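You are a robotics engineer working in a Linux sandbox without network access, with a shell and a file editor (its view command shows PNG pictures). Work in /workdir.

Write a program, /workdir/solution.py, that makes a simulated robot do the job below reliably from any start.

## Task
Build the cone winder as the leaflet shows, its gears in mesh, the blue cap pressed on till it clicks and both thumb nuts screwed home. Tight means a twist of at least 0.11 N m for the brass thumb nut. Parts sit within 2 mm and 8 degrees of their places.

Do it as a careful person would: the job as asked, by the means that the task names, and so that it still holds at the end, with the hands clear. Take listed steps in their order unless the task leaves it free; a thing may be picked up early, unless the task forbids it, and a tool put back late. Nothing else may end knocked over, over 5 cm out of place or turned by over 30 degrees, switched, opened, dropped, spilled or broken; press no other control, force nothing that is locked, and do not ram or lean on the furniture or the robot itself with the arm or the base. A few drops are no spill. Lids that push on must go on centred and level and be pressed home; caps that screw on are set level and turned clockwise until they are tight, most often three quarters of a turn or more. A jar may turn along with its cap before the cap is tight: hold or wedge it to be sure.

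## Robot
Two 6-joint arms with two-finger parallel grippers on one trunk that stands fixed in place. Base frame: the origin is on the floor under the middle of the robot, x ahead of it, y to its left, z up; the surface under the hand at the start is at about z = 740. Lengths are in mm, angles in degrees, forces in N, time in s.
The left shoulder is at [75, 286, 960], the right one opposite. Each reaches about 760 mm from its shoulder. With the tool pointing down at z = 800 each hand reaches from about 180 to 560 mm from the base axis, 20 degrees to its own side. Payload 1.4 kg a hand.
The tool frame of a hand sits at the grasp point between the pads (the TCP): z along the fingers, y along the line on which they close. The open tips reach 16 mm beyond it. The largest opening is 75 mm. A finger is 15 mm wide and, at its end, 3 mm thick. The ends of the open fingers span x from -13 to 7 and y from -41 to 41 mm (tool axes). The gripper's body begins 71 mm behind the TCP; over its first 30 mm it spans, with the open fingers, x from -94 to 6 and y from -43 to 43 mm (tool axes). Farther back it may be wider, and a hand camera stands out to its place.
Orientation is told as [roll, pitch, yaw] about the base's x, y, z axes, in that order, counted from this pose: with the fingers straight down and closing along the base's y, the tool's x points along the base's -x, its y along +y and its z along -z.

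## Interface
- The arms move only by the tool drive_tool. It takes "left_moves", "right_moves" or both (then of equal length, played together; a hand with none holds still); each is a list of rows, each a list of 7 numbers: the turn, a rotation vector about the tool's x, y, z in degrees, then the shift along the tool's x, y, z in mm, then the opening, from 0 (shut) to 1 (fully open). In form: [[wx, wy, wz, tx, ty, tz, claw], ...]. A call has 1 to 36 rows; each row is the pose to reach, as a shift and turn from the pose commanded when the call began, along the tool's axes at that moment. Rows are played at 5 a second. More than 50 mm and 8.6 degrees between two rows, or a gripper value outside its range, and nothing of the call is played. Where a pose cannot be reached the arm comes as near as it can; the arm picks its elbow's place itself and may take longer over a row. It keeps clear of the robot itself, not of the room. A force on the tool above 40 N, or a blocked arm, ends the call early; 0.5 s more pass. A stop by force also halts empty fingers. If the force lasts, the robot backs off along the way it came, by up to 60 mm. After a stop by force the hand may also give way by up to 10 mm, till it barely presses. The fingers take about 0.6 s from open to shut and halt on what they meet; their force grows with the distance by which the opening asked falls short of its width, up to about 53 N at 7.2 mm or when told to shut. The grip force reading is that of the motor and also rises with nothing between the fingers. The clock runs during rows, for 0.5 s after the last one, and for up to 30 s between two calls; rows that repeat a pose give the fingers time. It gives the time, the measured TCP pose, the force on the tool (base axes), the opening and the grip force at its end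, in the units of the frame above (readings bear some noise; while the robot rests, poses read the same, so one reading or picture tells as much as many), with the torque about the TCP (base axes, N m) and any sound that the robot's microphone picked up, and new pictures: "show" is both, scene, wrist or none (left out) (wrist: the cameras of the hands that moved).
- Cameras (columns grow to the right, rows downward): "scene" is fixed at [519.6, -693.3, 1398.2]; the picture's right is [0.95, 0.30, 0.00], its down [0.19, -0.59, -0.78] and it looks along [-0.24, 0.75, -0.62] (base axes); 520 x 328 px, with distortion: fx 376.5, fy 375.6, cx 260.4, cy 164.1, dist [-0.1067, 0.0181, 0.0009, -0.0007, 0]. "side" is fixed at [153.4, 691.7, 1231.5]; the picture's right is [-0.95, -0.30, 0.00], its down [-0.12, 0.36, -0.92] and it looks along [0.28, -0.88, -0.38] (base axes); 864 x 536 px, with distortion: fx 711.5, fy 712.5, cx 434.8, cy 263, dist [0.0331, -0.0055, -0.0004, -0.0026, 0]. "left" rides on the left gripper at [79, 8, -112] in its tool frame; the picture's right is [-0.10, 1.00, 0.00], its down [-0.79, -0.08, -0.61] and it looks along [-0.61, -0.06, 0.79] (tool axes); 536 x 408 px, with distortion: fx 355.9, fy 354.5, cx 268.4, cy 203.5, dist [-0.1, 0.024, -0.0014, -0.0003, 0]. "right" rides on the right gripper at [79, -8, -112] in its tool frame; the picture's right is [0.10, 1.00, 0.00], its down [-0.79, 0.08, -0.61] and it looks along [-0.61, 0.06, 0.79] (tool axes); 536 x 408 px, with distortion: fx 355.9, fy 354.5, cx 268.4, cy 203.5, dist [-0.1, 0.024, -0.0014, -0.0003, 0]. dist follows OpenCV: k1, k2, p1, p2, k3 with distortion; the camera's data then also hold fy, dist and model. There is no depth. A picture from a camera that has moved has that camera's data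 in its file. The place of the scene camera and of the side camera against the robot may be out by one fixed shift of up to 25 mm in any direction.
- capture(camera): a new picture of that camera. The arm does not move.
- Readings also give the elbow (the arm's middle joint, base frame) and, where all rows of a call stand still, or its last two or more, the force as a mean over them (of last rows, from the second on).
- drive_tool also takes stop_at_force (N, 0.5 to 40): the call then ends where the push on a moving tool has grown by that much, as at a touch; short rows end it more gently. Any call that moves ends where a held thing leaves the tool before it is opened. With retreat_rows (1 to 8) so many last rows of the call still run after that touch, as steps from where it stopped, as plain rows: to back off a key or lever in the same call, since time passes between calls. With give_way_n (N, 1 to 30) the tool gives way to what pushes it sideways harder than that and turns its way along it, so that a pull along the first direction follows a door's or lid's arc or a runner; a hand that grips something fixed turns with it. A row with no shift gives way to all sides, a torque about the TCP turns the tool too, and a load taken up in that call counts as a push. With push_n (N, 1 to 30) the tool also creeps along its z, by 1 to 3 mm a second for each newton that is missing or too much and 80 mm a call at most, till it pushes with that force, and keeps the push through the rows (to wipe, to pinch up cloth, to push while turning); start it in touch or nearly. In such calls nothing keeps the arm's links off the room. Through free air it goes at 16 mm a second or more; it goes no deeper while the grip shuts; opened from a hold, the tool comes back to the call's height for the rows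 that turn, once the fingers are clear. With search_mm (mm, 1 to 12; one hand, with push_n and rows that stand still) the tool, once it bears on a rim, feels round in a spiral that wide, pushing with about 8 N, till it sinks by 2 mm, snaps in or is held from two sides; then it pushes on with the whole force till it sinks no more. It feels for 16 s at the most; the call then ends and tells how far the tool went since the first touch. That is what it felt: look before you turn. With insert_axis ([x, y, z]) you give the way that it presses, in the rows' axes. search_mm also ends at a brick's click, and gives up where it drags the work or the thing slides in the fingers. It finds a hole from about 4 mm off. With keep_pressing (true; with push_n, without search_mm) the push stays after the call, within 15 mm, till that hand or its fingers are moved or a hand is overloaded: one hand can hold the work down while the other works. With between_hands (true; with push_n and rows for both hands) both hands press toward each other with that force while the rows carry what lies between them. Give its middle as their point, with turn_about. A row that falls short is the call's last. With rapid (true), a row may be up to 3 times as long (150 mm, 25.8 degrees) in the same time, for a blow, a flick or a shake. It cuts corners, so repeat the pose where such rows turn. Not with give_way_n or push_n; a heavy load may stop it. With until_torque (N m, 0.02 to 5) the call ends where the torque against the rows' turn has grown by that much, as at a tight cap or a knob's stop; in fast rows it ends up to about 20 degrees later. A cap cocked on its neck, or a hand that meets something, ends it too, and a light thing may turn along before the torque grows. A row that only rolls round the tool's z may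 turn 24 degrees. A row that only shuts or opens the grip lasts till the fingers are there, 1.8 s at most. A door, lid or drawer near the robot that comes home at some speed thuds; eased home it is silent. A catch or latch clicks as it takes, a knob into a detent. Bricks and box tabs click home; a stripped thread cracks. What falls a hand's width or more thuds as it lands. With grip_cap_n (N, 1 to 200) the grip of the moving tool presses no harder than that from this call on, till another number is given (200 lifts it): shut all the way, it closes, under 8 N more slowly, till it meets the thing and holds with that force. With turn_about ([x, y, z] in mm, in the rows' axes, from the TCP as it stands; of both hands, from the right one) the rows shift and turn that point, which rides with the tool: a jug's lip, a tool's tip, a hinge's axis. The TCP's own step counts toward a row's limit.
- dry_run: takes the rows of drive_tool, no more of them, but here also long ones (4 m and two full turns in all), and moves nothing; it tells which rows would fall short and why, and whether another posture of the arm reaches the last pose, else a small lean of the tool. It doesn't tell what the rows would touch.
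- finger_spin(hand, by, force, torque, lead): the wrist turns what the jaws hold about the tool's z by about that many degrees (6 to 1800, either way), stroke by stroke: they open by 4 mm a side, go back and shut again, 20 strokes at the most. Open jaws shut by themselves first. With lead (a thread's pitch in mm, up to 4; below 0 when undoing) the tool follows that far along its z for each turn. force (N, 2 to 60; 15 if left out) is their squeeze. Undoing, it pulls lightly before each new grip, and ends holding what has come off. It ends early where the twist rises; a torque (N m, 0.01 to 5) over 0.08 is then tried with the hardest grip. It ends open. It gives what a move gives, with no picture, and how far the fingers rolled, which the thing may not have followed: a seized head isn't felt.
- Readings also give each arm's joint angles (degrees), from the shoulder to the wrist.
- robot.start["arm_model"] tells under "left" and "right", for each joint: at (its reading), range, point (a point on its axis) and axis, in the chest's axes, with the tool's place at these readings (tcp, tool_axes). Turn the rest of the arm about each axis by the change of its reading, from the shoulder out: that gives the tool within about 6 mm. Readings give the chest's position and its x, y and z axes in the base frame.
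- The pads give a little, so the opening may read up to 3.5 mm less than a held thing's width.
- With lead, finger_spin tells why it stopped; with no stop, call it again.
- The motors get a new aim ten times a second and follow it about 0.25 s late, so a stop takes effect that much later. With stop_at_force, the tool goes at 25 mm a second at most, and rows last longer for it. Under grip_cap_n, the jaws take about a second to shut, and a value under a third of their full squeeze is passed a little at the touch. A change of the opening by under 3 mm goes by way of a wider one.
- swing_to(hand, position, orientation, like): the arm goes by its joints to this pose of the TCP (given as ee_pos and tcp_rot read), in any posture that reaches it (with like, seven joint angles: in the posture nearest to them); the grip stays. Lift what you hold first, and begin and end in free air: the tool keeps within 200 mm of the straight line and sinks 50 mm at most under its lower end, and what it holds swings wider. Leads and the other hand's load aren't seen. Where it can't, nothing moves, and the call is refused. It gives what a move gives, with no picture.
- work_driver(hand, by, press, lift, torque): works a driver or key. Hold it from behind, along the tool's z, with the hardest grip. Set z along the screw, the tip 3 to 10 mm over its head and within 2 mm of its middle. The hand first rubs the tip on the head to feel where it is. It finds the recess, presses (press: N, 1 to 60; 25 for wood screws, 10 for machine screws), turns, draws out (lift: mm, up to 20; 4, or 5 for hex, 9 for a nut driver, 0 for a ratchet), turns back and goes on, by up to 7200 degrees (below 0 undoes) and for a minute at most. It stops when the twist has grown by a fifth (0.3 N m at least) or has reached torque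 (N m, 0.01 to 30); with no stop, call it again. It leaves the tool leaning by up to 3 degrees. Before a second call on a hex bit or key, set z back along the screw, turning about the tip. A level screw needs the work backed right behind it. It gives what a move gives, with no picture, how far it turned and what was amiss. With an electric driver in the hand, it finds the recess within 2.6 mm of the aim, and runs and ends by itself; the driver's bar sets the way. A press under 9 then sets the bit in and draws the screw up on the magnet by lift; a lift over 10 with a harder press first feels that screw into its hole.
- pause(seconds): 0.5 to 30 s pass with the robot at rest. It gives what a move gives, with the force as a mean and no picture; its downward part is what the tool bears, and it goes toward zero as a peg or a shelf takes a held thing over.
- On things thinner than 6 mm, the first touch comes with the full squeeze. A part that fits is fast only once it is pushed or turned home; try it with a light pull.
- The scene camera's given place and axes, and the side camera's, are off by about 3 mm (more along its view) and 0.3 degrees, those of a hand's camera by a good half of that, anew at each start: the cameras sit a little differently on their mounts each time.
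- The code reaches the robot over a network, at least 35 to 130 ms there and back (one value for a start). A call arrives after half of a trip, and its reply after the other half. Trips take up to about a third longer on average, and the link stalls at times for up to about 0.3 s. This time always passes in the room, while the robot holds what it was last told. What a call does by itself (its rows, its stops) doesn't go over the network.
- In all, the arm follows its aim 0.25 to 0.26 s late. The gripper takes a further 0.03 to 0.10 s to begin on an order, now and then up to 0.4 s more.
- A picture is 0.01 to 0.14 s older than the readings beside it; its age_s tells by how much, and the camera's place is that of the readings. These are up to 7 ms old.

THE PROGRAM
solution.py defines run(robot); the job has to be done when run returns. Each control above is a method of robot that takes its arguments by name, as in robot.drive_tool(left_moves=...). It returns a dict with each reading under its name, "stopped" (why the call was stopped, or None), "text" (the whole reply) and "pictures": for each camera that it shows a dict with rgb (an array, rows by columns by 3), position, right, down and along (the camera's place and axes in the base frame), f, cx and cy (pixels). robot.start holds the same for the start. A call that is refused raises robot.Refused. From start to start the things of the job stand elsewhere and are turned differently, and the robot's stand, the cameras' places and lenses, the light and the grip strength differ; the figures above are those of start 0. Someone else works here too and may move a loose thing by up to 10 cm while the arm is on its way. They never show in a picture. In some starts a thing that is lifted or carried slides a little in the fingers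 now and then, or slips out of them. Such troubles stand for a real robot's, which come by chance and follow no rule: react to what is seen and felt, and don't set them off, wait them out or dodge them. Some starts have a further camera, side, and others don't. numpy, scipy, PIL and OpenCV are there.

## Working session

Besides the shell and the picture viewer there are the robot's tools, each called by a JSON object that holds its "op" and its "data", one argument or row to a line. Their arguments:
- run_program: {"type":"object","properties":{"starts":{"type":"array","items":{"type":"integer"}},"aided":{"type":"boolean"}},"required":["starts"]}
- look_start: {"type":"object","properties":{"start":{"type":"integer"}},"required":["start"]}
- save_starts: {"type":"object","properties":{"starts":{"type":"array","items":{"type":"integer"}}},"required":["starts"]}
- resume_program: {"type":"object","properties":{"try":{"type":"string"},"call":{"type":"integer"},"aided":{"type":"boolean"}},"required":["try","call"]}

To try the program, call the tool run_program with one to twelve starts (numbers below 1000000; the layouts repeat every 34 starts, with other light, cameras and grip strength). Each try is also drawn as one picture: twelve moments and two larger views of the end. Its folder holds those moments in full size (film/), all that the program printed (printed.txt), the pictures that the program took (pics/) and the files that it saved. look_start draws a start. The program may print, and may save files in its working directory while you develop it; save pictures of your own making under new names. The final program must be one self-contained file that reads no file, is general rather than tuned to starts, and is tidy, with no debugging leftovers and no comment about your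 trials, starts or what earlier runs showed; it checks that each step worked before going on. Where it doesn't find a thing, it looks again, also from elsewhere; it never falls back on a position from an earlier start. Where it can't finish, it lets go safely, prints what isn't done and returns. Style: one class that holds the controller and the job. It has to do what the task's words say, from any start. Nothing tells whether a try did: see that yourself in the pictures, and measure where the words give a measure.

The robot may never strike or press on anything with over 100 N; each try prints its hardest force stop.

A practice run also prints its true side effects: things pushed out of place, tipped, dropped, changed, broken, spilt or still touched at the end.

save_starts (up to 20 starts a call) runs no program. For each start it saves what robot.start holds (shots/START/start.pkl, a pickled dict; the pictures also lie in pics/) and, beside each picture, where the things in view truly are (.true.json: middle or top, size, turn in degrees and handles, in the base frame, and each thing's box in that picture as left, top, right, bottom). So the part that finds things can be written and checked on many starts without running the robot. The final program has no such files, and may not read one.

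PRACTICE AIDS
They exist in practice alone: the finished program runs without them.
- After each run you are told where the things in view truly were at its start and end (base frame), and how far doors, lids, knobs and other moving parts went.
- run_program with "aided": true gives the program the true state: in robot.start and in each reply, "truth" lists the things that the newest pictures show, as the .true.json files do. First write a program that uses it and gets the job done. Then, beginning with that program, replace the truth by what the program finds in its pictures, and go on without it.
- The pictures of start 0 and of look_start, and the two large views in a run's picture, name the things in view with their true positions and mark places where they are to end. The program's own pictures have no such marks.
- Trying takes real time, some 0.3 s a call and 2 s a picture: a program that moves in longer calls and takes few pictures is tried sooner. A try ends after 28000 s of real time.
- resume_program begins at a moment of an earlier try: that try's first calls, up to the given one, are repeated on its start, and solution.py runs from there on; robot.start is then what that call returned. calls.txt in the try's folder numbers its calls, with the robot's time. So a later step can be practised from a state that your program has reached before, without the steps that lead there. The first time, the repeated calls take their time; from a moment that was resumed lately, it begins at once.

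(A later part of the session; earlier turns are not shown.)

{"op": "run_program", "data": {
  "starts": [114,115,116,117,118,119,120,121],
  "aided": true
}}

```text
start 114: the program ran to its end; ended at 1102 s after 573 calls; force stops 0; side effects: none; picture: runs/038_start114/film.png
truly, at the start (base frame, mm): large gear wheel middle [514.0, 160.0, 763.0], turned -79.0 degrees; brass gear wheel middle [543.0, -211.0, 749.0], turned -99.0 degrees; small gear wheel middle [472.0, -172.0, 762.0], turned -85.0 degrees; crank handle middle [290.0, 82.0, 766.0], turned -86.0 degrees; cone plate middle [314.0, -58.0, 746.0], turned -114.0 degrees; winding cone middle [348.0, -206.0, 770.0], turned -73.0 degrees; yarn guide middle [451.0, -272.0, 787.0], turned -56.0 degrees; brass thumb nut middle [417.0, 64.0, 747.0], turned -94.0 degrees; brass thumb nut middle [399.0, -6.0, 747.0], turned -99.0 degrees; blue cap middle [369.0, 198.0, 747.0], turned -78.0 degrees; black peg middle [430.0, 265.0, 761.0], turned -90.0 degrees; black peg middle [470.0, 265.0, 761.0], turned -90.0 degrees; black peg middle [430.0, 305.0, 761.0], turned -90.0 degrees; black peg middle [510.0, 265.0, 761.0], turned -90.0 degrees; black peg middle [470.0, 305.0, 761.0], turned -90.0 degrees; black peg middle [430.0, 345.0, 761.0], turned -90.0 degrees
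truly, at the end (base frame, mm): large gear wheel middle [515.0, 26.0, 779.0], turned -89.0 degrees; brass gear wheel middle [515.0, -34.0, 765.0], turned -74.0 degrees; small gear wheel middle [515.0, -73.0, 778.0], turned -81.0 degrees; crank handle middle [515.0, 52.0, 815.0], turned -89.0 degrees; cone plate middle [515.0, -72.0, 796.0], turned 9.0 degrees; winding cone middle [515.0, -73.0, 832.0], turned 68.0 degrees; yarn guide middle [473.0, -113.0, 801.0], turned 90.0 degrees; brass thumb nut middle [515.0, 26.0, 818.0], turned -94.0 degrees; brass thumb nut middle [515.0, -73.0, 878.0], turned 166.0 degrees; blue cap middle [515.0, -35.0, 782.0], turned -122.0 degrees; black peg middle [430.0, 345.0, 761.0], turned -90.0 degrees; black peg middle [430.0, 305.0, 761.0], turned -90.0 degrees; black peg middle [470.0, 345.0, 761.0], turned -90.0 degrees; black peg middle [430.0, 265.0, 761.0], turned -90.0 degrees; black peg middle [470.0, 305.0, 761.0], turned -90.0 degrees; black peg middle [470.0, 265.0, 761.0], turned -90.0 degrees
end 1102.0

start 115: the program ran to its end; ended at 826 s after 427 calls; force stops 0; side effects: none; picture: runs/038_start115/film.png
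truly, at the start (base frame, mm): large gear wheel middle [461.0, 158.0, 763.0], turned -85.0 degrees; brass gear wheel middle [519.0, -239.0, 749.0], turned -61.0 degrees; small gear wheel middle [450.0, -239.0, 762.0], turned -78.0 degrees; crank handle middle [347.0, 188.0, 766.0], turned -92.0 degrees; cone plate middle [311.0, -104.0, 746.0], turned -75.0 degrees; winding cone middle [324.0, -206.0, 770.0], turned -112.0 degrees; yarn guide middle [266.0, -191.0, 787.0], turned -104.0 degrees; brass thumb nut middle [295.0, 43.0, 747.0], turned -124.0 degrees; brass thumb nut middle [366.0, 58.0, 747.0], turned -67.0 degrees; blue cap middle [235.0, 127.0, 747.0], turned -113.0 degrees; black peg middle [380.0, 265.0, 761.0], turned -90.0 degrees; black peg middle [420.0, 265.0, 761.0], turned -90.0 degrees; black peg middle [380.0, 305.0, 761.0], turned -90.0 degrees; black peg middle [460.0, 265.0, 761.0], turned -90.0 degrees; black peg middle [420.0, 305.0, 761.0], turned -90.0 degrees; black peg middle [380.0, 345.0, 761.0], turned -90.0 degrees
truly, at the end (base frame, mm): large gear wheel middle [465.0, 26.0, 779.0], turned -90.0 degrees; brass gear wheel middle [465.0, -35.0, 765.0], turned 6.0 degrees; small gear wheel middle [465.0, -72.0, 778.0], turned -79.0 degrees; crank handle middle [465.0, 52.0, 815.0], turned -90.0 degrees; cone plate middle [465.0, -72.0, 796.0], turned -79.0 degrees; winding cone middle [465.0, -72.0, 832.0], turned -111.0 degrees; yarn guide middle [423.0, -113.0, 801.0], turned 89.0 degrees; brass thumb nut middle [465.0, -72.0, 878.0], turned -111.0 degrees; brass thumb nut middle [465.0, 26.0, 818.0], turned -67.0 degrees; blue cap middle [465.0, -35.0, 782.0], turned -65.0 degrees; black peg middle [380.0, 345.0,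 761.0], turned -90.0 degrees; black peg middle [380.0, 305.0, 761.0], turned -90.0 degrees; black peg middle [420.0, 345.0, 761.0], turned -90.0 degrees; black peg middle [380.0, 265.0, 761.0], turned -90.0 degrees; black peg middle [420.0, 305.0, 761.0], turned -90.0 degrees; black peg middle [460.0, 345.0, 761.0], turned -90.0 degrees
end 826.0

start 116: the program ran to its end; ended at 2390 s after 689 calls; force stops 0; side effects: none; picture: runs/038_start116/film.png
truly, at the start (base frame, mm): large gear wheel middle [514.0, 172.0, 763.0], turned -107.0 degrees; brass gear wheel middle [516.0, -176.0, 749.0], turned -86.0 degrees; small gear wheel middle [430.0, -208.0, 762.0], turned -104.0 degrees; crank handle middle [420.0, 184.0, 766.0], turned -109.0 degrees; cone plate middle [291.0, -122.0, 746.0], turned -87.0 degrees; winding cone middle [339.0, -202.0, 770.0], turned -116.0 degrees; yarn guide middle [488.0, -264.0, 787.0], turned -56.0 degrees; brass thumb nut middle [251.0, 27.0, 747.0], turned -53.0 degrees; brass thumb nut middle [332.0, -22.0, 747.0], turned -88.0 degrees; blue cap middle [336.0, 99.0, 747.0], turned -105.0 degrees; black peg middle [380.0, 265.0, 761.0], turned -90.0 degrees; black peg middle [420.0, 265.0, 761.0], turned -90.0 degrees; black peg middle [380.0, 305.0, 761.0], turned -90.0 degrees; black peg middle [460.0, 265.0, 761.0], turned -90.0 degrees; black peg middle [420.0, 305.0, 761.0], turned -90.0 degrees; black peg middle [380.0, 345.0, 761.0], turned -90.0 degrees
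truly, at the end (base frame, mm): large gear wheel middle [465.0, 26.0, 779.0], turned -89.0 degrees; brass gear wheel middle [465.0, -35.0, 765.0], turned -14.0 degrees; small gear wheel middle [465.0, -72.0, 778.0], turned -110.0 degrees; crank handle middle [508.0, 87.0, 763.0], turned -95.0 degrees; cone plate middle [465.0, -72.0, 796.0], turned 70.0 degrees; winding cone middle [465.0, -72.0, 832.0], turned 66.0 degrees; yarn guide middle [423.0, -113.0, 801.0], turned -90.0 degrees; brass thumb nut middle [465.0, -73.0, 869.0], turned 41.0 degrees; brass thumb nut middle [465.0, 26.0, 818.0], turned -87.0 degrees; blue cap middle [465.0, -35.0, 782.0], turned -52.0 degrees; black peg middle [380.0, 345.0, 761.0], turned -90.0 degrees; black peg middle [380.0, 305.0, 761.0], turned -90.0 degrees; black peg middle [420.0, 345.0, 761.0], turned -90.0 degrees; black peg middle [420.0, 305.0, 761.0], turned -90.0 degrees; black peg middle [380.0, 265.0, 761.0], turned -90.0 degrees; black peg middle [460.0, 345.0, 761.0], turned -90.0 degrees
k, 2)}
                            ~~~~~~~~~~~~^^^^^^^^^^^^^^^^^^^^
  File "solution.py", line 1755, in persist
    return action()
  File "solution.py", line 1967, in trim_crank
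    view = self.overlook(carry(part.pose, [-25, 0, 15]), 170)
                         ~~~~~^^^^^^^^^^^^^^^^^^^^^^^^^
  File "solution.py", line 49, in carry
    place = pose[:3, 3] if pose.ndim == 2 else pose[:, None, :3, 3]
                           ^^^^^^^^^
AttributeError: 'NoneType' object has no attribute 'ndim'

start 117: the program ran to its end; ended at 1093 s after 546 calls; force stops 0; side effects: none; picture: runs/038_start117/film.png
truly, at the start (base frame, mm): large gear wheel middle [533.0, 177.0, 763.0], turned -100.0 degrees; brass gear wheel middle [554.0, -192.0, 749.0], turned -105.0 degrees; small gear wheel middle [446.0, -177.0, 762.0], turned -69.0 degrees; crank handle middle [401.0, 183.0, 766.0], turned -109.0 degrees; cone plate middle [336.0, -91.0, 746.0], turned -115.0 degrees; winding cone middle [362.0, -208.0, 770.0], turned -124.0 degrees; yarn guide middle [535.0, -295.0, 787.0], turned -120.0 degrees; brass thumb nut middle [300.0, -2.0, 747.0], turned -95.0 degrees; brass thumb nut middle [328.0, 43.0, 747.0], turned -93.0 degrees; blue cap middle [423.0, 100.0, 747.0], turned -109.0 degrees; black peg middle [430.0, 345.0, 761.0], turned -90.0 degrees; black peg middle [430.0, 305.0, 761.0], turned -90.0 degrees; black peg middle [470.0, 345.0, 761.0], turned -90.0 degrees; black peg middle [430.0, 265.0, 761.0], turned -90.0 degrees; black peg middle [470.0, 305.0, 761.0], turned -90.0 degrees; black peg middle [510.0, 345.0, 761.0], turned -90.0 degrees
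truly, at the end (base frame, mm): large gear wheel middle [515.0, 26.0, 779.0], turned -93.0 degrees; brass gear wheel middle [515.0, -35.0, 765.0], turned 54.0 degrees; small gear wheel middle [515.0, -73.0, 778.0], turned -8.0 degrees; crank handle middle [516.0, 52.0, 815.0], turned -93.0 degrees; cone plate middle [514.0, -73.0, 798.0], turned -98.0 degrees; winding cone middle [363.0, -35.0, 757.0], turned -149.0 degrees; yarn guide middle [473.0, -113.0, 801.0], turned 90.0 degrees; brass thumb nut middle [515.0, -73.0, 878.0], turned -156.0 degrees; brass thumb nut middle [515.0, 26.0, 818.0], turned -68.0 degrees; blue cap middle [496.0, 0.0, 773.0], turned -113.0 degrees; black peg middle [430.0, 345.0, 761.0], turned -90.0 degrees; black peg middle [430.0, 305.0, 761.0], turned -90.0 degrees; black peg middle [470.0, 345.0, 761.0], turned -90.0 degrees; black peg middle [430.0, 265.0, 761.0], turned -90.0 degrees; black peg middle [470.0, 305.0, 761.0], turned -90.0 degrees; black peg middle [470.0, 265.0, 761.0], turned -90.0 degrees
end 1092.5

start 118: the program ran to its end; ended at 1604 s after 372 calls; force stops 0; side effects: none; picture: runs/038_start118/film.png
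truly, at the start (base frame, mm): large gear wheel middle [505.0, 103.0, 763.0], turned -62.0 degrees; brass gear wheel middle [513.0, -282.0, 749.0], turned -78.0 degrees; small gear wheel middle [385.0, -249.0, 762.0], turned -86.0 degrees; crank handle middle [367.0, 133.0, 766.0], turned -69.0 degrees; cone plate middle [301.0, -112.0, 746.0], turned -97.0 degrees; winding cone middle [358.0, -313.0, 770.0], turned -83.0 degrees; yarn guide middle [268.0, -192.0, 787.0], turned -73.0 degrees; brass thumb nut middle [279.0, -9.0, 747.0], turned -113.0 degrees; brass thumb nut middle [348.0, -42.0, 747.0], turned -97.0 degrees; blue cap middle [358.0, 20.0, 747.0], turned -116.0 degrees; black peg middle [380.0, 295.0, 761.0], turned -90.0 degrees; black peg middle [380.0, 255.0, 761.0], turned -90.0 degrees; black peg middle [380.0, 215.0, 761.0], turned -90.0 degrees; black peg middle [420.0, 295.0, 761.0], turned -90.0 degrees; black peg middle [420.0, 255.0, 761.0], turned -90.0 degrees; black peg middle [420.0, 215.0, 761.0], turned -90.0 degrees
truly, at the end (base frame, mm): large gear wheel middle [505.0, 103.0, 763.0], turned -62.0 degrees; brass gear wheel middle [315.0, 127.0, 764.0], turned 10.0 degrees; small gear wheel middle [465.0, -123.0, 778.0], turned -81.0 degrees; crank handle middle [386.0, 116.0, 766.0], turned -84.0 degrees; cone plate middle [301.0, -112.0, 746.0], turned -97.0 degrees; winding cone middle [358.0, -313.0, 770.0], turned -83.0 degrees; yarn guide middle [268.0, -192.0, 787.0], turned -73.0 degrees; brass thumb nut middle [279.0, -9.0, 747.0], turned -113.0 degrees; brass thumb nut middle [348.0, -42.0, 747.0], turned -97.0 degrees; blue cap middle [358.0, 20.0, 747.0], turned -116.0 degrees; black peg middle [380.0, 295.0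, 761.0], turned -90.0 degrees; black peg middle [420.0, 295.0, 761.0], turned -90.0 degrees; black peg middle [380.0, 255.0, 761.0], turned -90.0 degrees; black peg middle [420.0, 255.0, 761.0], turned -90.0 degrees; black peg middle [460.0, 295.0, 761.0], turned -90.0 degrees; black peg middle [380.0, 215.0, 761.0], turned -90.0 degrees
Stopped, as the brass gear wasn't found. Not done: brass gear, large gear, crank, blue cap, cone plate, cone, nut over the crank, nut over the cone, yarn guide, crank's turn.
end 1604.3

start 119: the program ran to its end; ended at 1802 s after 679 calls; force stops 0; side effects: none; picture: runs/038_start119/film.png
truly, at the start (base frame, mm): large gear wheel middle [480.0, 182.0, 763.0], turned -96.0 degrees; brass gear wheel middle [522.0, -191.0, 749.0], turned -111.0 degrees; small gear wheel middle [390.0, -208.0, 762.0], turned -99.0 degrees; crank handle middle [369.0, 120.0, 766.0], turned -101.0 degrees; cone plate middle [277.0, -108.0, 746.0], turned -119.0 degrees; winding cone middle [256.0, -193.0, 770.0], turned -119.0 degrees; yarn guide middle [517.0, -259.0, 787.0], turned -94.0 degrees; brass thumb nut middle [282.0, 45.0, 747.0], turned -115.0 degrees; brass thumb nut middle [342.0, -20.0, 747.0], turned -77.0 degrees; blue cap middle [310.0, 132.0, 747.0], turned -102.0 degrees; black peg middle [380.0, 265.0, 761.0], turned -90.0 degrees; black peg middle [420.0, 265.0, 761.0], turned -90.0 degrees; black peg middle [380.0, 305.0, 761.0], turned -90.0 degrees; black peg middle [460.0, 265.0, 761.0], turned -90.0 degrees; black peg middle [420.0, 305.0, 761.0], turned -90.0 degrees; black peg middle [380.0, 345.0, 761.0], turned -90.0 degrees
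truly, at the end (base frame, mm): large gear wheel middle [465.0, 26.0, 779.0], turned -91.0 degrees; brass gear wheel middle [465.0, -35.0, 765.0], turned 174.0 degrees; small gear wheel middle [465.0, -72.0, 778.0], turned -100.0 degrees; crank handle middle [466.0, 52.0, 815.0], turned -91.0 degrees; cone plate middle [465.0, -72.0, 796.0], turned -100.0 degrees; winding cone middle [465.0, -72.0, 832.0], turned -166.0 degrees; yarn guide middle [423.0, -113.0, 801.0], turned -90.0 degrees; brass thumb nut middle [465.0, -72.0, 878.0], turned -175.0 degrees; brass thumb nut middle [465.0, 26.0, 818.0], turned -75.0 degrees; blue cap middle [465.0, -35.0, 782.0], turned -176.0 degrees; black peg middle [380.0, 345.0, 761.0], turned -90.0 degrees; black peg middle [380.0, 305.0, 761.0], turned -90.0 degrees; black peg middle [420.0, 345.0, 761.0], turned -90.0 degrees; black peg middle [380.0, 265.0, 761.0], turned -90.0 degrees; black peg middle [420.0, 305.0, 761.0], turned -90.0 degrees; black peg middle [460.0, 345.0, 761.0], turned -90.0 degrees
end 1802.1

start 120: the program ran to its end; ended at 1019 s after 482 calls; force stops 0; side effects: none; picture: runs/038_start120/film.png
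truly, at the start (base frame, mm): large gear wheel middle [467.0, 159.0, 763.0], turned -88.0 degrees; brass gear wheel middle [482.0, -246.0, 749.0], turned -66.0 degrees; small gear wheel middle [506.0, -170.0, 762.0], turned -76.0 degrees; crank handle middle [247.0, 115.0, 766.0], turned -92.0 degrees; cone plate middle [327.0, -98.0, 746.0], turned -118.0 degrees; winding cone middle [400.0, -261.0, 770.0], turned -82.0 degrees; yarn guide middle [378.0, -204.0, 787.0], turned -87.0 degrees; brass thumb nut middle [366.0, 38.0, 747.0], turned -100.0 degrees; brass thumb nut middle [307.0, 11.0, 747.0], turned -63.0 degrees; blue cap middle [301.0, 83.0, 747.0], turned -80.0 degrees; black peg middle [380.0, 265.0, 761.0], turned -90.0 degrees; black peg middle [420.0, 265.0, 761.0], turned -90.0 degrees; black peg middle [380.0, 305.0, 761.0], turned -90.0 degrees; black peg middle [460.0, 265.0, 761.0], turned -90.0 degrees; black peg middle [420.0, 305.0, 761.0], turned -90.0 degrees; black peg middle [380.0, 345.0, 761.0], turned -90.0 degrees
truly, at the end (base frame, mm): large gear wheel middle [465.0, 26.0, 779.0], turned -94.0 degrees; brass gear wheel middle [465.0, -35.0, 765.0], turned 16.0 degrees; small gear wheel middle [465.0, -72.0, 778.0], turned -68.0 degrees; crank handle middle [466.0, 52.0, 815.0], turned -94.0 degrees; cone plate middle [465.0, -72.0, 796.0], turned -158.0 degrees; winding cone middle [465.0, -73.0, 832.0], turned -51.0 degrees; yarn guide middle [423.0, -113.0, 801.0], turned -90.0 degrees; brass thumb nut middle [465.0, 26.0, 818.0], turned -101.0 degrees; brass thumb nut middle [465.0, -72.0, 878.0], turned -127.0 degrees; blue cap middle [465.0, -35.0, 782.0], turned 38.0 degrees; black peg middle [380.0, 345.0, 761.0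], turned -90.0 degrees; black peg middle [380.0, 305.0, 761.0], turned -90.0 degrees; black peg middle [420.0, 345.0, 761.0], turned -90.0 degrees; black peg middle [380.0, 265.0, 761.0], turned -90.0 degrees; black peg middle [420.0, 305.0, 761.0], turned -90.0 degrees; black peg middle [460.0, 345.0, 761.0], turned -90.0 degrees
end 1019.4

start 121: the program ran to its end; ended at 1447 s after 747 calls; force stops 0; side effects: none; picture: runs/038_start121/film.png
truly, at the start (base frame, mm): large gear wheel middle [556.0, 114.0, 763.0], turned -126.0 degrees; brass gear wheel middle [564.0, -271.0, 749.0], turned -110.0 degrees; small gear wheel middle [488.0, -243.0, 762.0], turned -122.0 degrees; crank handle middle [459.0, 98.0, 766.0], turned -67.0 degrees; cone plate middle [386.0, -97.0, 746.0], turned -81.0 degrees; winding cone middle [309.0, -212.0, 770.0], turned -96.0 degrees; yarn guide middle [468.0, -307.0, 787.0], turned -123.0 degrees; brass thumb nut middle [315.0, -90.0, 747.0], turned -84.0 degrees; brass thumb nut middle [375.0, 2.0, 747.0], turned -82.0 degrees; blue cap middle [295.0, -27.0, 747.0], turned -80.0 degrees; black peg middle [430.0, 215.0, 761.0], turned -90.0 degrees; black peg middle [430.0, 255.0, 761.0], turned -90.0 degrees; black peg middle [470.0, 215.0, 761.0], turned -90.0 degrees; black peg middle [470.0, 255.0, 761.0], turned -90.0 degrees; black peg middle [430.0, 295.0, 761.0], turned -90.0 degrees; black peg middle [510.0, 215.0, 761.0], turned -90.0 degrees
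truly, at the end (base frame, mm): large gear wheel middle [515.0, -24.0, 779.0], turned -180.0 degrees; brass gear wheel middle [515.0, -85.0, 765.0], turned 116.0 degrees; small gear wheel middle [515.0, -123.0, 778.0], turned -4.0 degrees; crank handle middle [516.0, 2.0, 815.0], turned -90.0 degrees; cone plate middle [515.0, -122.0, 796.0], turned -93.0 degrees; winding cone middle [515.0, -123.0, 832.0], turned -96.0 degrees; yarn guide middle [473.0, -163.0, 801.0], turned -90.0 degrees; brass thumb nut middle [515.0, -123.0, 878.0], turned -69.0 degrees; brass thumb nut middle [515.0, -24.0, 818.0], turned -82.0 degrees; blue cap middle [496.0, -80.0, 773.0], turned 34.0 degrees; black peg middle [430.0, 295.0, 761.0], turned -90.0 degrees; black peg middle [430.0, 255.0, 761.0], turned -90.0 degrees; black peg middle [470.0, 295.0, 761.0], turned -90.0 degrees; black peg middle [470.0, 255.0, 761.0], turned -90.0 degrees; black peg middle [430.0, 215.0, 761.0], turned -90.0 degrees; black peg middle [510.0, 295.0, 761.0], turned -90.0 degrees
end 1446.6
```

```bash
cd /workdir/dev; for r in 114 115 116 117 118 119 120 121; do echo == $r; grep -E "STEP|INJECTED|TROUBLE|FAILED|examined" ../runs/038_start$r/log.txt | sed 's/^\[\([0-9]*\) [0-9/]*\]/\1/' | awk '{s=$0; if (s!=p) print substr(s,1,110)}' | grep -v "slipped out" | head -70 | awk '/STEP/{step=$0; next} {if(step){print step; step=""}; print "   "$0}' | head -${N:-26}; done
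```

```text
== 114
13 STEP small gear
   25   INJECTED at row 1 [471.1, -108.3, 861.4]
   38 examined 4 True T470,-170,762 y-84 t0 f740
116 STEP crank
   131   INJECTED at row 1 [356.3, 75.4, 827.2]
   147 examined 1 True T291,81,766 y-86 t0 f740
178 STEP blue cap
   183 TROUBLE the blue cap isn't where it was
   205   INJECTED at row 7 [483.7, 28.0, 832.9]
   219 examined 14 True T420,125,747 y-117 t0 f740
271 STEP cone
   282   INJECTED at row 4 [422.8, -163.0, 886.3]
   295 examined 5 True T395,-63,757 y-94 t99 f724
   305 TROUBLE the cone has to be stood up first
   315 examined 8 True T339,-83,757 y-8 t99 f725
   325 TROUBLE the cone has to be stood up first
   335 examined 3 True T349,-118,770 y68 t0 f740
381 STEP nut over the cone
   392   INJECTED at row 2 [456.7, -59.3, 881.7]
   412 examined 15 True T515,26,818 y-94 t0 f810;406,-13,747 y-99 t0 f740
   436 examined 5 True T515,26,818 y-94 t0 f810;447,2,752 y89 t90 f735
   445 TROUBLE the thumb nut has to be stood up first
   455 examined 12 True T515,26,818 y-94 t0 f810;311,-90,747 y94 t0 f740
478 STEP yarn guide
   490   INJECTED at row 8 [471.8, -113.8, 844.2]
   503 examined 9 True T464,-223,753 y84 t94 f734
== 115
15 STEP small gear
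   25   INJECTED at row 2 [451.0, -144.3, 857.3]
   38 examined 8 True T445,-227,762 y-77 t0 f740
111 STEP crank
   127   INJECTED at row 2 [404.0, 164.0, 853.1]
   142 examined 6 True T358,179,766 y-99 t0 f740
169 STEP blue cap
   182   INJECTED at row 6 [404.7, 30.1, 850.5]
   195 examined 14 True T324,89,747 y-119 t0 f740
242 STEP cone
   253   INJECTED at row 3 [355.6, -185.4, 881.8]
   267 examined 4 True T323,-206,770 y-111 t0 f740
313 STEP nut over the cone
   316 TROUBLE the thumb nut isn't where it was
   342   INJECTED at row 5 [417.0, -47.4, 903.4]
   357 examined 14 True T347,-37,747 y-109 t0 f740;465,26,818 y-67 t0 f810
377 STEP yarn guide
   388   INJECTED at row 15 [352.0, -120.9, 837.0]
   401 examined 15 True T319,-127,787 y176 t0 f740
== 116
11 STEP small gear
   24   INJECTED at row 3 [443.7, -180.4, 916.2]
   37 examined 5 True T424,-207,762 y-109 t0 f740
87 STEP large gear
   104   INJECTED at row 2 [506.1, 117.9, 874.5]
   117 examined 6 True T490,179,763 y-107 t0 f740
145 STEP crank
   162   INJECTED at row 6 [462.5, 72.6, 863.6]
   190 examined 0 False T508,87,763 y-95 t98 f731
   218 examined 0 False T508,87,763 y-95 t98 f731
   246 examined 0 False T508,87,763 y-95 t98 f731
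   259 examined 10 False T508,87,763 y-95 t98 f731
   264 examined 0 False T508,87,763 y-95 t98 f731
   270 examined 1 False T508,87,763 y-95 t98 f731
   275 TROUBLE the crank wasn't found
   301 examined 4 False T508,87,763 y-95 t98 f731
   332 examined 0 False T508,87,763 y-95 t98 f731
   372 examined 5 False T508,87,763 y-95 t98 f731
   379 TROUBLE the crank wasn't found
   379 FAILED the crank wasn't found
438 STEP cone
   450   INJECTED at row 11 [465.6, -72.9, 909.5]
   460 TROUBLE the cone isn't where it was
   470 examined 0 False T322,-150,757 y-97 t99 f726
   474 examined 2 False T322,-150,757 y-97 t99 f726
   481 examined 13 True T322,-150,757 y-97 t99 f726
== 117
13 STEP small gear
   24   INJECTED at row 4 [450.0, -63.6, 930.2]
   37 examined 6 True T384,-100,754 y86 t104 f730
   48 TROUBLE the small gear has to be stood up first
   58 examined 15 True T396,-86,762 y-22 t0 f740
85 STEP brass gear
   97   INJECTED at row 13 [511.1, -119.9, 943.9]
   110 examined 15 True T515,-152,758 y-81 t22 f739
   121 TROUBLE the brass gear has to be stood up first
184 STEP crank
   192 TROUBLE the crank isn't where it was
   217   INJECTED at row 2 [504.9, 161.9, 867.9]
   230 examined 4 True T482,166,766 y-147 t0 f740
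260 STEP blue cap
   271   INJECTED at row 7 [508.6, -24.6, 831.0]
   291 examined 4 True T496,0,773 y-113 t0 f766
   291 TROUBLE no hand can take the blue cap to its place
   293 TROUBLE no hand can take the blue cap to its place
   295 TROUBLE no hand can take the blue cap to its place
   295 FAILED no hand can take the blue cap to its place
327 STEP cone
   338   INJECTED at row 11 [509.0, -63.3, 920.1]
   348 TROUBLE the cone isn't where it was
   357 TROUBLE the cone isn't where it was
   366 TROUBLE the cone isn't where it was
   375 TROUBLE the cone isn't where it was
== 118
11 STEP small gear
   21   INJECTED at row 2 [384.7, -250.9, 891.9]
   34 examined 3 True T384,-250,762 y-85 t0 f740
57 STEP brass gear
   69   INJECTED at row 12 [463.7, -85.0, 861.8]
   94 examined 12 True T584,17,749 y-103 t180 f740
   106 TROUBLE the brass gear has to be stood up first
   117 examined 12 True T296,167,749 y-174 t180 f740
   127 TROUBLE the brass gear has to be stood up first
   138 examined 6 True T315,101,749 y-155 t180 f740
   156 TROUBLE the brass gear has to be stood up first
   168 examined 1 False T315,127,764 y10 t90 f740
   182 examined 2 False T315,127,764 y10 t90 f740
   264 examined 2 False T315,127,764 y10 t90 f740
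   269 TROUBLE the brass gear wasn't found
   284 examined 2 False T315,127,764 y10 t90 f740
   366 examined 1 False T315,127,764 y10 t90 f740
   371 TROUBLE the brass gear wasn't found
   371 FAILED the brass gear wasn't found
== 119
11 STEP small gear
   21   INJECTED at row 3 [403.0, -189.7, 899.8]
   34 examined 3 True T387,-209,762 y-99 t0 f740
56 STEP brass gear
   69   INJECTED at row 18 [466.9, -33.1, 864.4]
   80 examined 0 False T597,-3,749 y-91 t180 f740
   84 examined 7 True T597,-3,749 y-91 t180 f740
   96 TROUBLE the brass gear has to be stood up first
   104 examined 0 False T294,147,749 y-165 t180 f740
   115 examined 15 True T294,147,749 y-165 t180 f740
   130 TROUBLE the brass gear has to be stood up first
   140 examined 9 True T344,35,749 y159 t180 f740
   155 TROUBLE the brass gear has to be stood up first
   166 examined 6 False T340,-203,764 y-132 t90 f733
   180 examined 4 True T340,-203,764 y-132 t90 f733
   191 TROUBLE the brass gear has to be stood up first
   202 examined 13 False T259,-31,749 y-16 t0 f740
   213 examined 9 False T259,-31,749 y-16 t0 f740
   223 examined 15 False T259,-31,749 y-16 t0 f740
   226 TROUBLE the left hand didn't get where it was sent
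   239 examined 12 False T259,-31,749 y-16 t0 f740
   252 examined 15 True T259,-31,749 y-16 t0 f740
   254 TROUBLE the left hand didn't get where it was sent
   267 TROUBLE the brass gear has to be stood up first
   275 examined 0 False T293,-92,751 y-46 t173 f737
   286 examined 6 True T293,-92,751 y-46 t173 f737
== 120
15 STEP small gear
   26   INJECTED at row 1 [502.5, -169.3, 877.9]
   39 examined 2 True T503,-171,762 y-75 t0 f740
110 STEP crank
   128   INJECTED at row 6 [412.9, 73.9, 853.2]
   143 examined 2 True T306,93,752 y-117 t93 f734
   159 TROUBLE the crank has to be stood up first
   168 examined 2 True T373,151,752 y-54 t93 f734
   184 TROUBLE the crank has to be stood up first
   194 examined 5 True T325,-34,766 y19 t0 f740
220 STEP blue cap
   231   INJECTED at row 8 [374.1, 33.3, 857.5]
   244 examined 14 True T341,55,747 y-52 t0 f740
266 STEP cone plate
   282   INJECTED at row 3 [375.0, -104.1, 836.8]
   295 examined 4 True T349,-93,746 y-126 t0 f740
322 STEP cone
   335   INJECTED at row 6 [449.6, -158.5, 906.1]
   348 examined 5 True T482,-242,757 y-100 t99 f727
   357 TROUBLE the cone has to be stood up first
   367 examined 6 True T431,-289,757 y-142 t99 f728
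   377 TROUBLE the cone has to be stood up first
   387 examined 6 True T412,-269,770 y-45 t0 f740
426 STEP nut over the cone
   429 TROUBLE the thumb nut isn't where it was
== 121
20 STEP small gear
   31   INJECTED at row 5 [478.2, -126.4, 918.2]
   44 examined 6 True T542,-243,754 y-52 t104 f730
   54 TROUBLE the small gear has to be stood up first
   64 examined 5 True T401,-204,754 y-17 t104 f730
   75 TROUBLE the small gear has to be stood up first
   85 examined 2 True T398,-226,762 y-3 t0 f740
177 STEP crank
   193   INJECTED at row 5 [505.4, 37.4, 868.4]
   206 examined 13 True T437,29,752 y-19 t93 f734
   221 TROUBLE the crank has to be stood up first
   231 examined 5 True T312,-54,766 y15 t0 f740
260 STEP blue cap
   274   INJECTED at row 18 [517.2, -82.7, 822.2]
   288 examined 3 False T496,-80,773 y34 t0 f766
   359 examined 4 False T496,-80,773 y34 t0 f766
   374 TROUBLE the blue cap wasn't found
   388 examined 2 False T496,-80,773 y34 t0 f766
   457 examined 2 False T496,-80,773 y34 t0 f766
   472 TROUBLE the blue cap wasn't found
   472 FAILED the blue cap wasn't found
501 STEP cone
   511   INJECTED at row 6 [425.0, -156.4, 892.7]
   527 examined 6 True T261,-134,757 y-118 t100 f727
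   537 TROUBLE the cone has to be stood up first
   547 examined 11 True T335,-154,757 y-118 t99 f728
```

```bash
cd /workdir/dev; sed -n '/STEP cone$/,/STEP nut over the crank/p' ../runs/038_start117/log.txt | cut -c1-190 | head -50; sed -n '/STEP cone plate/,/STEP cone$/p' ../runs/038_start117/log.txt | cut -c1-190 | grep -v " look"
```

```text
[327 697/1417] STEP cone
[327 697/1421] plan cone right 20.00 0.00 0.00 6.86
[330 704/1428]   look 93 r [ 330.8 -206.3  844.7] h-0.4 t19.9 base True 0.72 56 [ 0.4 -0.5  0.1  0.  -0.  -0.1] sd [0.4 0.4 0.3]
[330 704/1428] located cone 0.49 [-1.9 -3.4  1.7  0.  -0.1  0. ] T362,-208,770 y-124 t0 f740
[334 709/1432]   look 94 r [ 348.3 -210.1  763.3] h0.1 t20.1 base True 0.73 25 [-0.5 -0.1 -1.2 -0.1  0.1  0. ] sd [0.6 0.5 0.3]
[334 709/1432] at grip 0.57 [ 3.2  0.8 -1.7  0.1  0.1 -0.1]
[337 712/1435]   look 95 r [ 348.5 -209.7  783.5] h0.1 t19.8 base True 0.69 34 [-0.3  0.1 -0.2 -0.   0.   0. ] sd [0.5 0.4 0.3]
[337 712/1435] held 38.70 0.61 65.61 [ 0.4  0.1 -0.   0.1 -1.2  0.1] T362,-208,790 y-124 t0 f760
[338 712/1441]   INJECTED at row 11 [509.0, -63.3, 920.1]
[339 717/1441]   ROBOT []
[339 717/1441] TROUBLE the cone slipped out of the fingers
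[343 722/1446]   look 96 r [463.1 -85.5 913.8] h26.8 t14.8 base True 0.77 110 [-1.   0.9  0.6  0.2  0.1  0.1] sd [0.1 0.2 0.3]
[343 722/1446] seated cone 0.14 7.82 [ 0.2  0.2 11.5 -0.1  0.1 -0. ] T358,-35,757 y-154 t99 f725
[345 724/1448]   look 97 r [465.2 -82.8 884.7] h27.1 t25.0 base True 0.83 111 [-0.2 -0.2 -0.1  0.1  0.1 -0. ] sd [0.1 0.1 0.2]
[345 724/1448] seated cone 0.32 5.70 [ 0.1 -0.4 72.7  0.   0.  -0. ] T358,-35,757 y-154 t99 f725
[345 724/1451] plan cone right 30.00 0.00 0.00 7.29
[348 728/1455]   look 98 r [463.6 -72.2 977.2] h0.3 t29.8 base True 0.76 29 [ 0.1 -1.2 -0.2 -0.1  0.  -0.1] sd [0.4 0.3 0.4]
[348 728/1456] located cone 0.18 [ 4.4  1.   0.2 -0.   0.  -0. ] T358,-35,757 y-154 t99 f725
[348 728/1456] TROUBLE the cone isn't where it was
[352 733/1460]   look 99 r [461.8 -86.  913.6] h26.7 t15.4 base True 0.78 111 [-0.9  0.6  0.2  0.1  0.1  0.1] sd [0.1 0.2 0.3]
[352 733/1460] seated cone 0.14 9.14 [ 0.2 -0.   0.5 -0.   0.1 -0. ] T358,-35,757 y-154 t99 f725
[354 735/1462]   look 100 r [464.5 -84.3 881.4] h27.2 t24.7 base True 0.83 111 [ 0.1 -0.   0.1  0.1  0.1 -0. ] sd [0.1 0.1 0.2]
[354 735/1462] seated cone 0.56 7.84 [-0.   0.  72.6  0.  -0.  -0. ] T358,-35,757 y-154 t99 f725
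[354 735/1465] plan cone right 30.00 36.00 42.00 8.13
[357 739/1470]   look 101 r [471.3 -98.7 977.5] h36.1 t29.9 base True 0.64 26 [-0.2  0.  -0.   0.   0.  -0. ] sd [0.3 0.3 0.4]
[357 739/1471] located cone 0.23 [-4.1  6.3  0.7  0.  -0.  -0. ] T358,-35,757 y-154 t99 f725
[357 739/1471] TROUBLE the cone isn't where it was
[361 744/1476]   look 102 r [464.5 -86.4 919. ] h26.7 t15.7 base True 0.81 109 [ 0.1  0.1 -0.   0.   0.   0. ] sd [0.1 0.2 0.3]
[361 744/1476] seated cone 0.15 4.12 [ 0.  -0.1 72.9  0.   0.  -0. ] T358,-35,757 y-154 t99 f725
[363 746/1479]   look 103 r [465.  -86.4 879.1] h26.6 t24.1 base True 0.82 109 [-0.3  0.3 -0.1  0.   0.1  0. ] sd [0.1 0.1 0.2]
[363 746/1479] seated cone 0.47 3.87 [ 0.  -0.1 72.6  0.  -0.   0. ] T358,-35,757 y-154 t99 f725
[363 746/1483] plan cone right 40.00 -18.00 -30.00 8.84
[366 751/1489]   look 104 r [445.2 -53.6 974.7] h-17.8 t39.4 base False 0.78 5 [-0.1 -0.5 -0.  -0.   0.  -0. ] sd [0.8 0.4 0.6]
[366 751/1490] located cone 0.28 [ 7.7  3.1 -5.4 -0.   0.  -0. ] T358,-35,757 y-154 t99 f725
[366 751/1490] TROUBLE the cone isn't where it was
[370 757/1496]   look 105 r [460.7 -85.4 917. ] h26.6 t15.3 base True 0.79 110 [-0.4 -0.1 -0.   0.1  0.1 -0. ] sd [0.1 0.2 0.3]
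[370 757/1496] seated cone 0.15 8.88 [-0.   0.3 11.  -0.2 -0.  -0. ] T358,-35,757 y-154 t99 f725
[372 759/1499]   look 106 r [465.7 -84.2 881.1] h27.2 t24.7 base True 0.82 109 [-0.1 -0.   0.   0.1  0.1  0. ] sd [0.1 0.2 0.2]
[372 759/1499] seated cone 0.49 7.27 [-0.  -0.1 72.4  0.  -0.   0. ] T358,-35,757 y-154 t99 f725
[372 759/1501] plan cone left 45.00 -24.00 -12.00 8.95
[375 768/1508]   look 107 l [429.4 -40.1 975. ] h-24.5 t44.7 base False 0.12 0 [-0.  -0.2  0.  -0.   0.  -0. ] sd [0.8 0.7 0.8]
[375 768/1508] located cone 0.28 [ 5.9  1.  -3.3  0.  -0.   0. ] T358,-35,757 y-154 t99 f725
[375 768/1508] TROUBLE the cone isn't where it was
[379 773/1513]   look 108 l [425.3 -27.5 935.1] h-35.4 t24.9 base True 0.69 57 [ 1.5 -0.6  0.9 -0.2 -0.1  0.1] sd [0.3 0.2 0.4]
[379 773/1513] seated cone 0.17 8.70 [-0.  -0.3 11.   0.1 -0.   0. ] T358,-35,757 y-154 t99 f725
[381 775/1515]   look 109 l [448.1 -45.3 894.3] h-35.0 t29.9 base True 0.70 48 [-0.3  0.2 -0.1 -0.1  0.1  0. ] sd [0.3 0.2 0.3]
[381 775/1515] seated cone 0.14 7.65 [-0.3 -0.1  9.7 -0.  -0.  -0. ] T358,-35,757 y-154 t99 f725
[383 776/1518]   look 110 l [413.4 -17.9 907.7] h-35.2 t19.7 base True 0.86 98 [ 0.1 -0.8  0.6 -0.1 -0.  -0. ] sd [0.2 0.2 0.3]
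[383 776/1534] sightings [([585.0, 40.0, 761.0], 96, np.float64(0.5)), ([580.0, -11.0, 760.0], 81, np.float64(0.35)), ([570.0, 19.0, 773.0], 79, np.float64(0.29))] T358,-35,757 y-154 t99 f72
[385 786/1540]   look 111 l [489.5  95.7 867.6] h-24.4 t29.9 base True 0.78 97 [-0.7 -0.3 -0.3 -0.   0.1  0. ] sd [0.1 0.2 0.3]
[297 651/1357] STEP cone plate
[302 666/1379] square 0.58 -8.52 T515,-73,778 y-8 t0 f756
[302 666/1383] plan cone plate right 30.00 -42.00 -24.51 1.67
[304 670/1387] located cone plate 0.57 [-4.4  1.  -1.   0.   0.2  0.8] T332,-92,746 y-115 t0 f740
[308 675/1391] at grip 0.53 [-0.  -1.4 -2.  -0.2  0.2 -0.1]
[311 678/1395] held 52.00 0.67 92.74 [-0.3  0.2 -0.1 -0.2  1.   0.6] T334,-89,766 y-115 t1 f760
[313 680/1399] held 52.00 0.64 88.59 [ 0.1 -0.1 -0.1 -0.1 -0.1  0. ] T452,-41,895 y-99 t1 f889
[315 682/1401] held 52.00 0.77 106.78 [-0. -0.  0. -0.  0. -0.] T515,-73,896 y-99 t1 f889
[317 687/1405]   lowered to 65.20 [-1.5 -0.1  0.7 -0.3  0.4 -0.1] [-0.9, -0.3, 1.1] 52.00
[318 687/1406] held 52.00 0.69 90.17 [-0.1  0.1  0.1  0.   0.   0.1] T513,-73,813 y-98 t0 f807
[323 693/1412]   hole 0 0 [0.  1.5] [-0.2  1.2] 5.83
[324 694/1413]   lowered to 49.00 [-0.5  0.4  1.7  0.1  0.  -0.1] [-0.5, -0.4, 1.4] 52.00
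[327 697/1417] seated cone plate 0.65 91.15 [-1.   0.3 -0.2  0.2  0.1 90.3] T514,-72,796 y-99 t0 f790
[327 697/1417] CHECKPOINT cone_plate
[327 697/1417] STEP cone
```

```bash
cd /workdir/dev; sed -n '/STEP nut over the cone/,/STEP yarn/p' ../runs/038_start116/log.txt | cut -c1-190 | grep -v " look" | tail -22; echo; awk -F'[][ ]' '$2>=222 && $2<=268' ../runs/038_start119/log.txt | cut -c1-200 | grep -v guess
```

```text
[604 2253/5103] located thumb nut 0.51 [ 1.   0.8  0.8  0.1 -0.  -0. ] T251,27,747 y-53 t0 f740;465,26,818 y-87 t0 f810
[608 2256/5106] at grip 0.56 [-0.8  0.7  0.9  0.1 -0.3 -0.2]
[611 2259/5110] held 25.30 0.59 43.20 [-0.1 -0.2 -0.2  0.5 -0.1  0. ] T251,26,765 y-52 t1 f757;465,26,818 y-87 t0 f810
[612 2262/5113]   ROBOT ['heard: thud', 'stopped in row 10 (right hand): the held thing left the tool; the commanded pose is now the measured one']
[612 2262/5113] TROUBLE the thumb nut slipped out of the fingers
[616 2266/5118] seated thumb nut 0.19 10.59 [-0.7 -0.3 -9.2  0.  -0.1 -0. ] T272,4,747 y107 t180 f740;465,26,818 y-87 t0 f810
[618 2268/5120] seated thumb nut 0.22 13.81 [ 0.  -0.1 -3.7  0.  -0.   0. ] T272,4,747 y107 t180 f740;465,26,818 y-87 t0 f810
[620 2271/5129] sightings [([275.0, 1.0, 754.0], 179, np.float64(0.61)), ([276.0, -1.0, 757.0], 163, np.float64(0.6)), ([274.0, 2.0, 741.0], 11, np.float64(0.59))] T272,4,747 y107 t180 f740;
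[624 2285/5145]   guess [275.    0.6 754.4] 174.89 175.05 0.47 0.52 31.06
[624 2285/5145]   guess [271.9  -1.9 739.8] 0.48 1.33 0.45 0.53 34.88
[624 2285/5146] examined 10 True T272,4,747 y107 t180 f740;465,26,818 y-87 t0 f810
[624 2285/5147] plan thumb nut right 15.00 66.00 0.00 0.95
[627 2291/5153] located thumb nut 0.49 [ 2.1 -0.1 -0.5  0.  -0.  -0. ] T272,4,747 y107 t180 f740;465,26,818 y-87 t0 f810
[634 2298/5159] at grip 0.35 [-0.4  0.2 -0.8 -0.1 -0.2  0. ]
[637 2301/5163] held 25.70 0.40 29.38 [ 0.4  0.7 -0.1  1.3 -0.5  0. ] T272,2,767 y107 t180 f759;465,26,818 y-87 t0 f810
[639 2305/5169] held 25.70 0.59 43.20 [ 0.4 -0.   0.2  0.  -1.1 -0. ] T467,-71,901 y42 t179 f893;465,26,818 y-87 t0 f810
[642 2310/5174]   hole 0 0 [-1.2 -0.7] [-1.8 -0.1] 10.79
[643 2311/5175]   lowered to 130.90 [-1.7  0.5 -4.6 -0.2  0.5  0. ] [-3.5, -2.6, -1.6] 25.70
[646 2313/5178] seated thumb nut 0.36 29.74 [  0.3   0.1  -6.3  -0.1   0.1 -65.9] T465,-73,869 y41 t180 f861;465,26,818 y-87 t0 f810
[646 2313/5180] turning right 10.00 72.00 -66.00 72.00
[646 2313/5180] CHECKPOINT nut_over_the_cone
[646 2313/5180] STEP yarn guide

[223 740/1674]   look 69 l [205.   -0.3 851.3] h-35.0 t24.6 base True 0.82 100 [ 0.2 -0.4  0.5 -0.1 -0.1 -0. ] sd [0.5 0.2 0.3]
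[223 740/1675] examined 15 False T259,-31,749 y-16 t0 f740
[224 743/1677]   ROBOT ["left hand out of reach, approached as far as the arm can: row 8 (row 8: the arm would meet the robot's body; s"]
[225 743/1678]   look 70 l [  96.2 -108.5  923.1] h-35.2 t24.6 base True 0.81 64 [ 0.  -0.2  0.3 -0.1 -0.1  0. ] sd [0.7 0.3 0.4]
[225 743/1695] sightings [([297.0, -51.0, 756.0], 39, np.float64(0.33)), ([297.0, -55.0, 756.0], 39, np.float64(0.32)), ([297.0, -55.0, 755.0], 39, np.float64(0.32))] T259,-31,749 y-16 t0 f740
[226 753/1703]   ROBOT ["left hand out of reach, approached as far as the arm can: row 2 (row 2: the arm would meet the robot's body; s"]
[226 753/1703] TROUBLE the left hand didn't get where it was sent
[230 759/1709]   look 71 l [431.1 -14.6 869.5] h-34.6 t15.6 base True 0.80 153 [-1.  -1.6  0.  -0.1  0.1 -0.2] sd [0.1 0.1 0.2]
[230 759/1710] seated brass gear 0.13 21.25 [ 0.4 -0.1 29.2  0.   0.   9.8] T259,-31,749 y-16 t0 f740
[232 761/1713]   look 72 l [426.6 -17.2 836.1] h-35.3 t24.1 base True 0.84 176 [-0.1 -0.2  0.1 -0.1  0.   0. ] sd [0.1 0.1 0.1]
[232 761/1714] seated brass gear 0.14 25.51 [-0.   0.3  9.8 -0.1 -0.1  5.8] T259,-31,749 y-16 t0 f740
[234 764/1718]   look 73 l [236.5 -19.9 878.5] h-35.2 t-0.1 base True 0.89 105 [ 0.1  0.3  0.1  0.  -0.   0. ] sd [0.4 0.1 0.3]
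[234 764/1762] sightings [([262.0, -33.0, 741.0], 0, np.float64(0.68)), ([261.0, -32.0, 753.0], 178, np.float64(0.65)), ([261.0, -34.0, 744.0], 9, np.float64(0.46))] T259,-31,749 y-16 t0 f740
[236 785/1773]   look 74 l [267.7 -42.8 811. ] h-35.2 t0.6 base True 0.92 75 [ 0.3 -0.3  0.8 -0.  -0.1 -0. ] sd [0.4 0.2 0.3]
[239 808/1815]   look 75 r [203.9 -62.7 851.3] h35.1 t25.3 base True 0.73 102 [-0.1  0.2  0.   0.1 -0.  -0. ] sd [0.5 0.2 0.3]
[239 808/1815] examined 12 False T259,-31,749 y-16 t0 f740
[241 810/1818]   look 76 r [110.  -88.6 917.1] h34.9 t21.0 base True 0.75 88 [-0.5 -0.2 -1.3  0.1  0.1 -0. ] sd [0.6 0.3 0.3]
[241 810/1843] sightings [([499.0, 64.0, 762.0], 24, np.float64(0.22)), ([500.0, 63.0, 762.0], 23, np.float64(0.21)), ([501.0, 62.0, 762.0], 24, np.float64(0.21))] T259,-31,749 y-16 t0 f740
[243 826/1852]   look 77 r [343.7 -35.7 880.7] h34.6 t0.1 base True 0.81 116 [-0.7  0.5 -0.1  0.1  0.1  0. ] sd [0.2 0.1 0.3]
[243 826/1890] sightings [([407.0, -6.0, 761.0], 60, np.float64(0.11)), ([528.0, -56.0, 779.0], 90, np.float64(0.11)), ([410.0, -6.0, 761.0], 59, np.float64(0.03))] T259,-31,749 y-16 t0 f740
[245 848/1902]   look 78 r [109.8  79.6 911.9] h35.2 t19.8 base True 0.84 58 [ 0.2 -0.8  0.6 -0.  -0.1 -0.1] sd [0.6 0.2 0.4]
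[245 848/1921] sightings [([535.0, 78.0, 774.0], 157, np.float64(0.25)), ([526.0, 63.0, 774.0], 156, np.float64(0.22)), ([526.0, 63.0, 774.0], 156, np.float64(0.22))] T259,-31,749 y-16 t0 f740
[247 863/1929]   look 79 r [ 167.9 -220.4  941.3] h33.9 t0.2 base False 0.81 2 [ 0.  -0.2 -0.2 -0.   0.  -0. ] sd [0.9 0.6 1. ]
[247 863/1953] sightings [([243.0, -54.0, 758.0], 48, np.float64(0.49)), ([243.0, -53.0, 757.0], 47, np.float64(0.49)), ([250.0, -57.0, 758.0], 46, np.float64(0.51))] T259,-31,749 y-16 t0 f740
[249 877/1961]   look 80 r [247.5 -39.3 821.8] h34.8 t-0.5 base True 0.76 43 [ 0.2  1.4  0.6  0.1 -0.1  0.1] sd [0.5 0.2 0.4]
[252 898/2003]   look 81 l [ 73.5  94.5 903.9] h-35.1 t40.1 base False 0.40 43 [-0.4 -1.3 -0.4 -0.2  0.1 -0.1] sd [0.8 0.5 0.4]
[252 898/2003] examined 15 True T259,-31,749 y-16 t0 f740
[252 898/2024] plan brass gear left -35.00 11.79 11.79 51.12
[252 898/2024]   righting 4.50 2 179.37
[254 914/2037]   ROBOT ["left hand out of reach, approached as far as the arm can: row 3 (row 3: the arm would meet the robot's body; s"]
[254 914/2037] TROUBLE the left hand didn't get where it was sent
[256 916/2039]   ROBOT ["left hand out of reach, approached as far as the arm can: row 1 (row 1: the arm would meet the robot's body; s"]
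[257 918/2052] plan brass gear right -35.00 6.00 6.00 51.74
[257 918/2052]   righting 4.50 2 179.37
[260 936/2064]   look 82 r [267.7 -31.4 794.5] h6.2 t-34.9 base False 0.00 0 [0. 0. 0. 0. 0. 0.] sd [0.7 0.8 0.8]
[260 936/2064] located brass gear 0.93 [ 0.7 -0.1  0.2  0.6 -0.3 -0. ] T259,-31,749 y-16 t0 f740
[264 940/2068]   look 83 r [269.9 -32.5 761.3] h5.7 t-35.1 base False 0.00 0 [0. 0. 0. 0. 0. 0.] sd [0.7 0.7 0.8]
[264 940/2068] at grip 0.92 [-1.8  1.2 -0.2  0.1 -0.1  0.3]
[267 942/2071]   look 84 r [270.6 -33.4 773.5] h5.8 t-34.6 base False 0.00 0 [0. 0. 0. 0. 0. 0.] sd [0.7 0.8 0.8]
[267 942/2071] held 48.60 0.87 160.37 [ 0.2  0.1  0.3  0.1 -0.2  0.2] T260,-33,762 y-15 t1 f752
[267 942/2071] TROUBLE the brass gear has to be stood up first
[267 942/2090] set down [288.3 -59.3 765.3] 144.99 94.99 106.52 41.76
```

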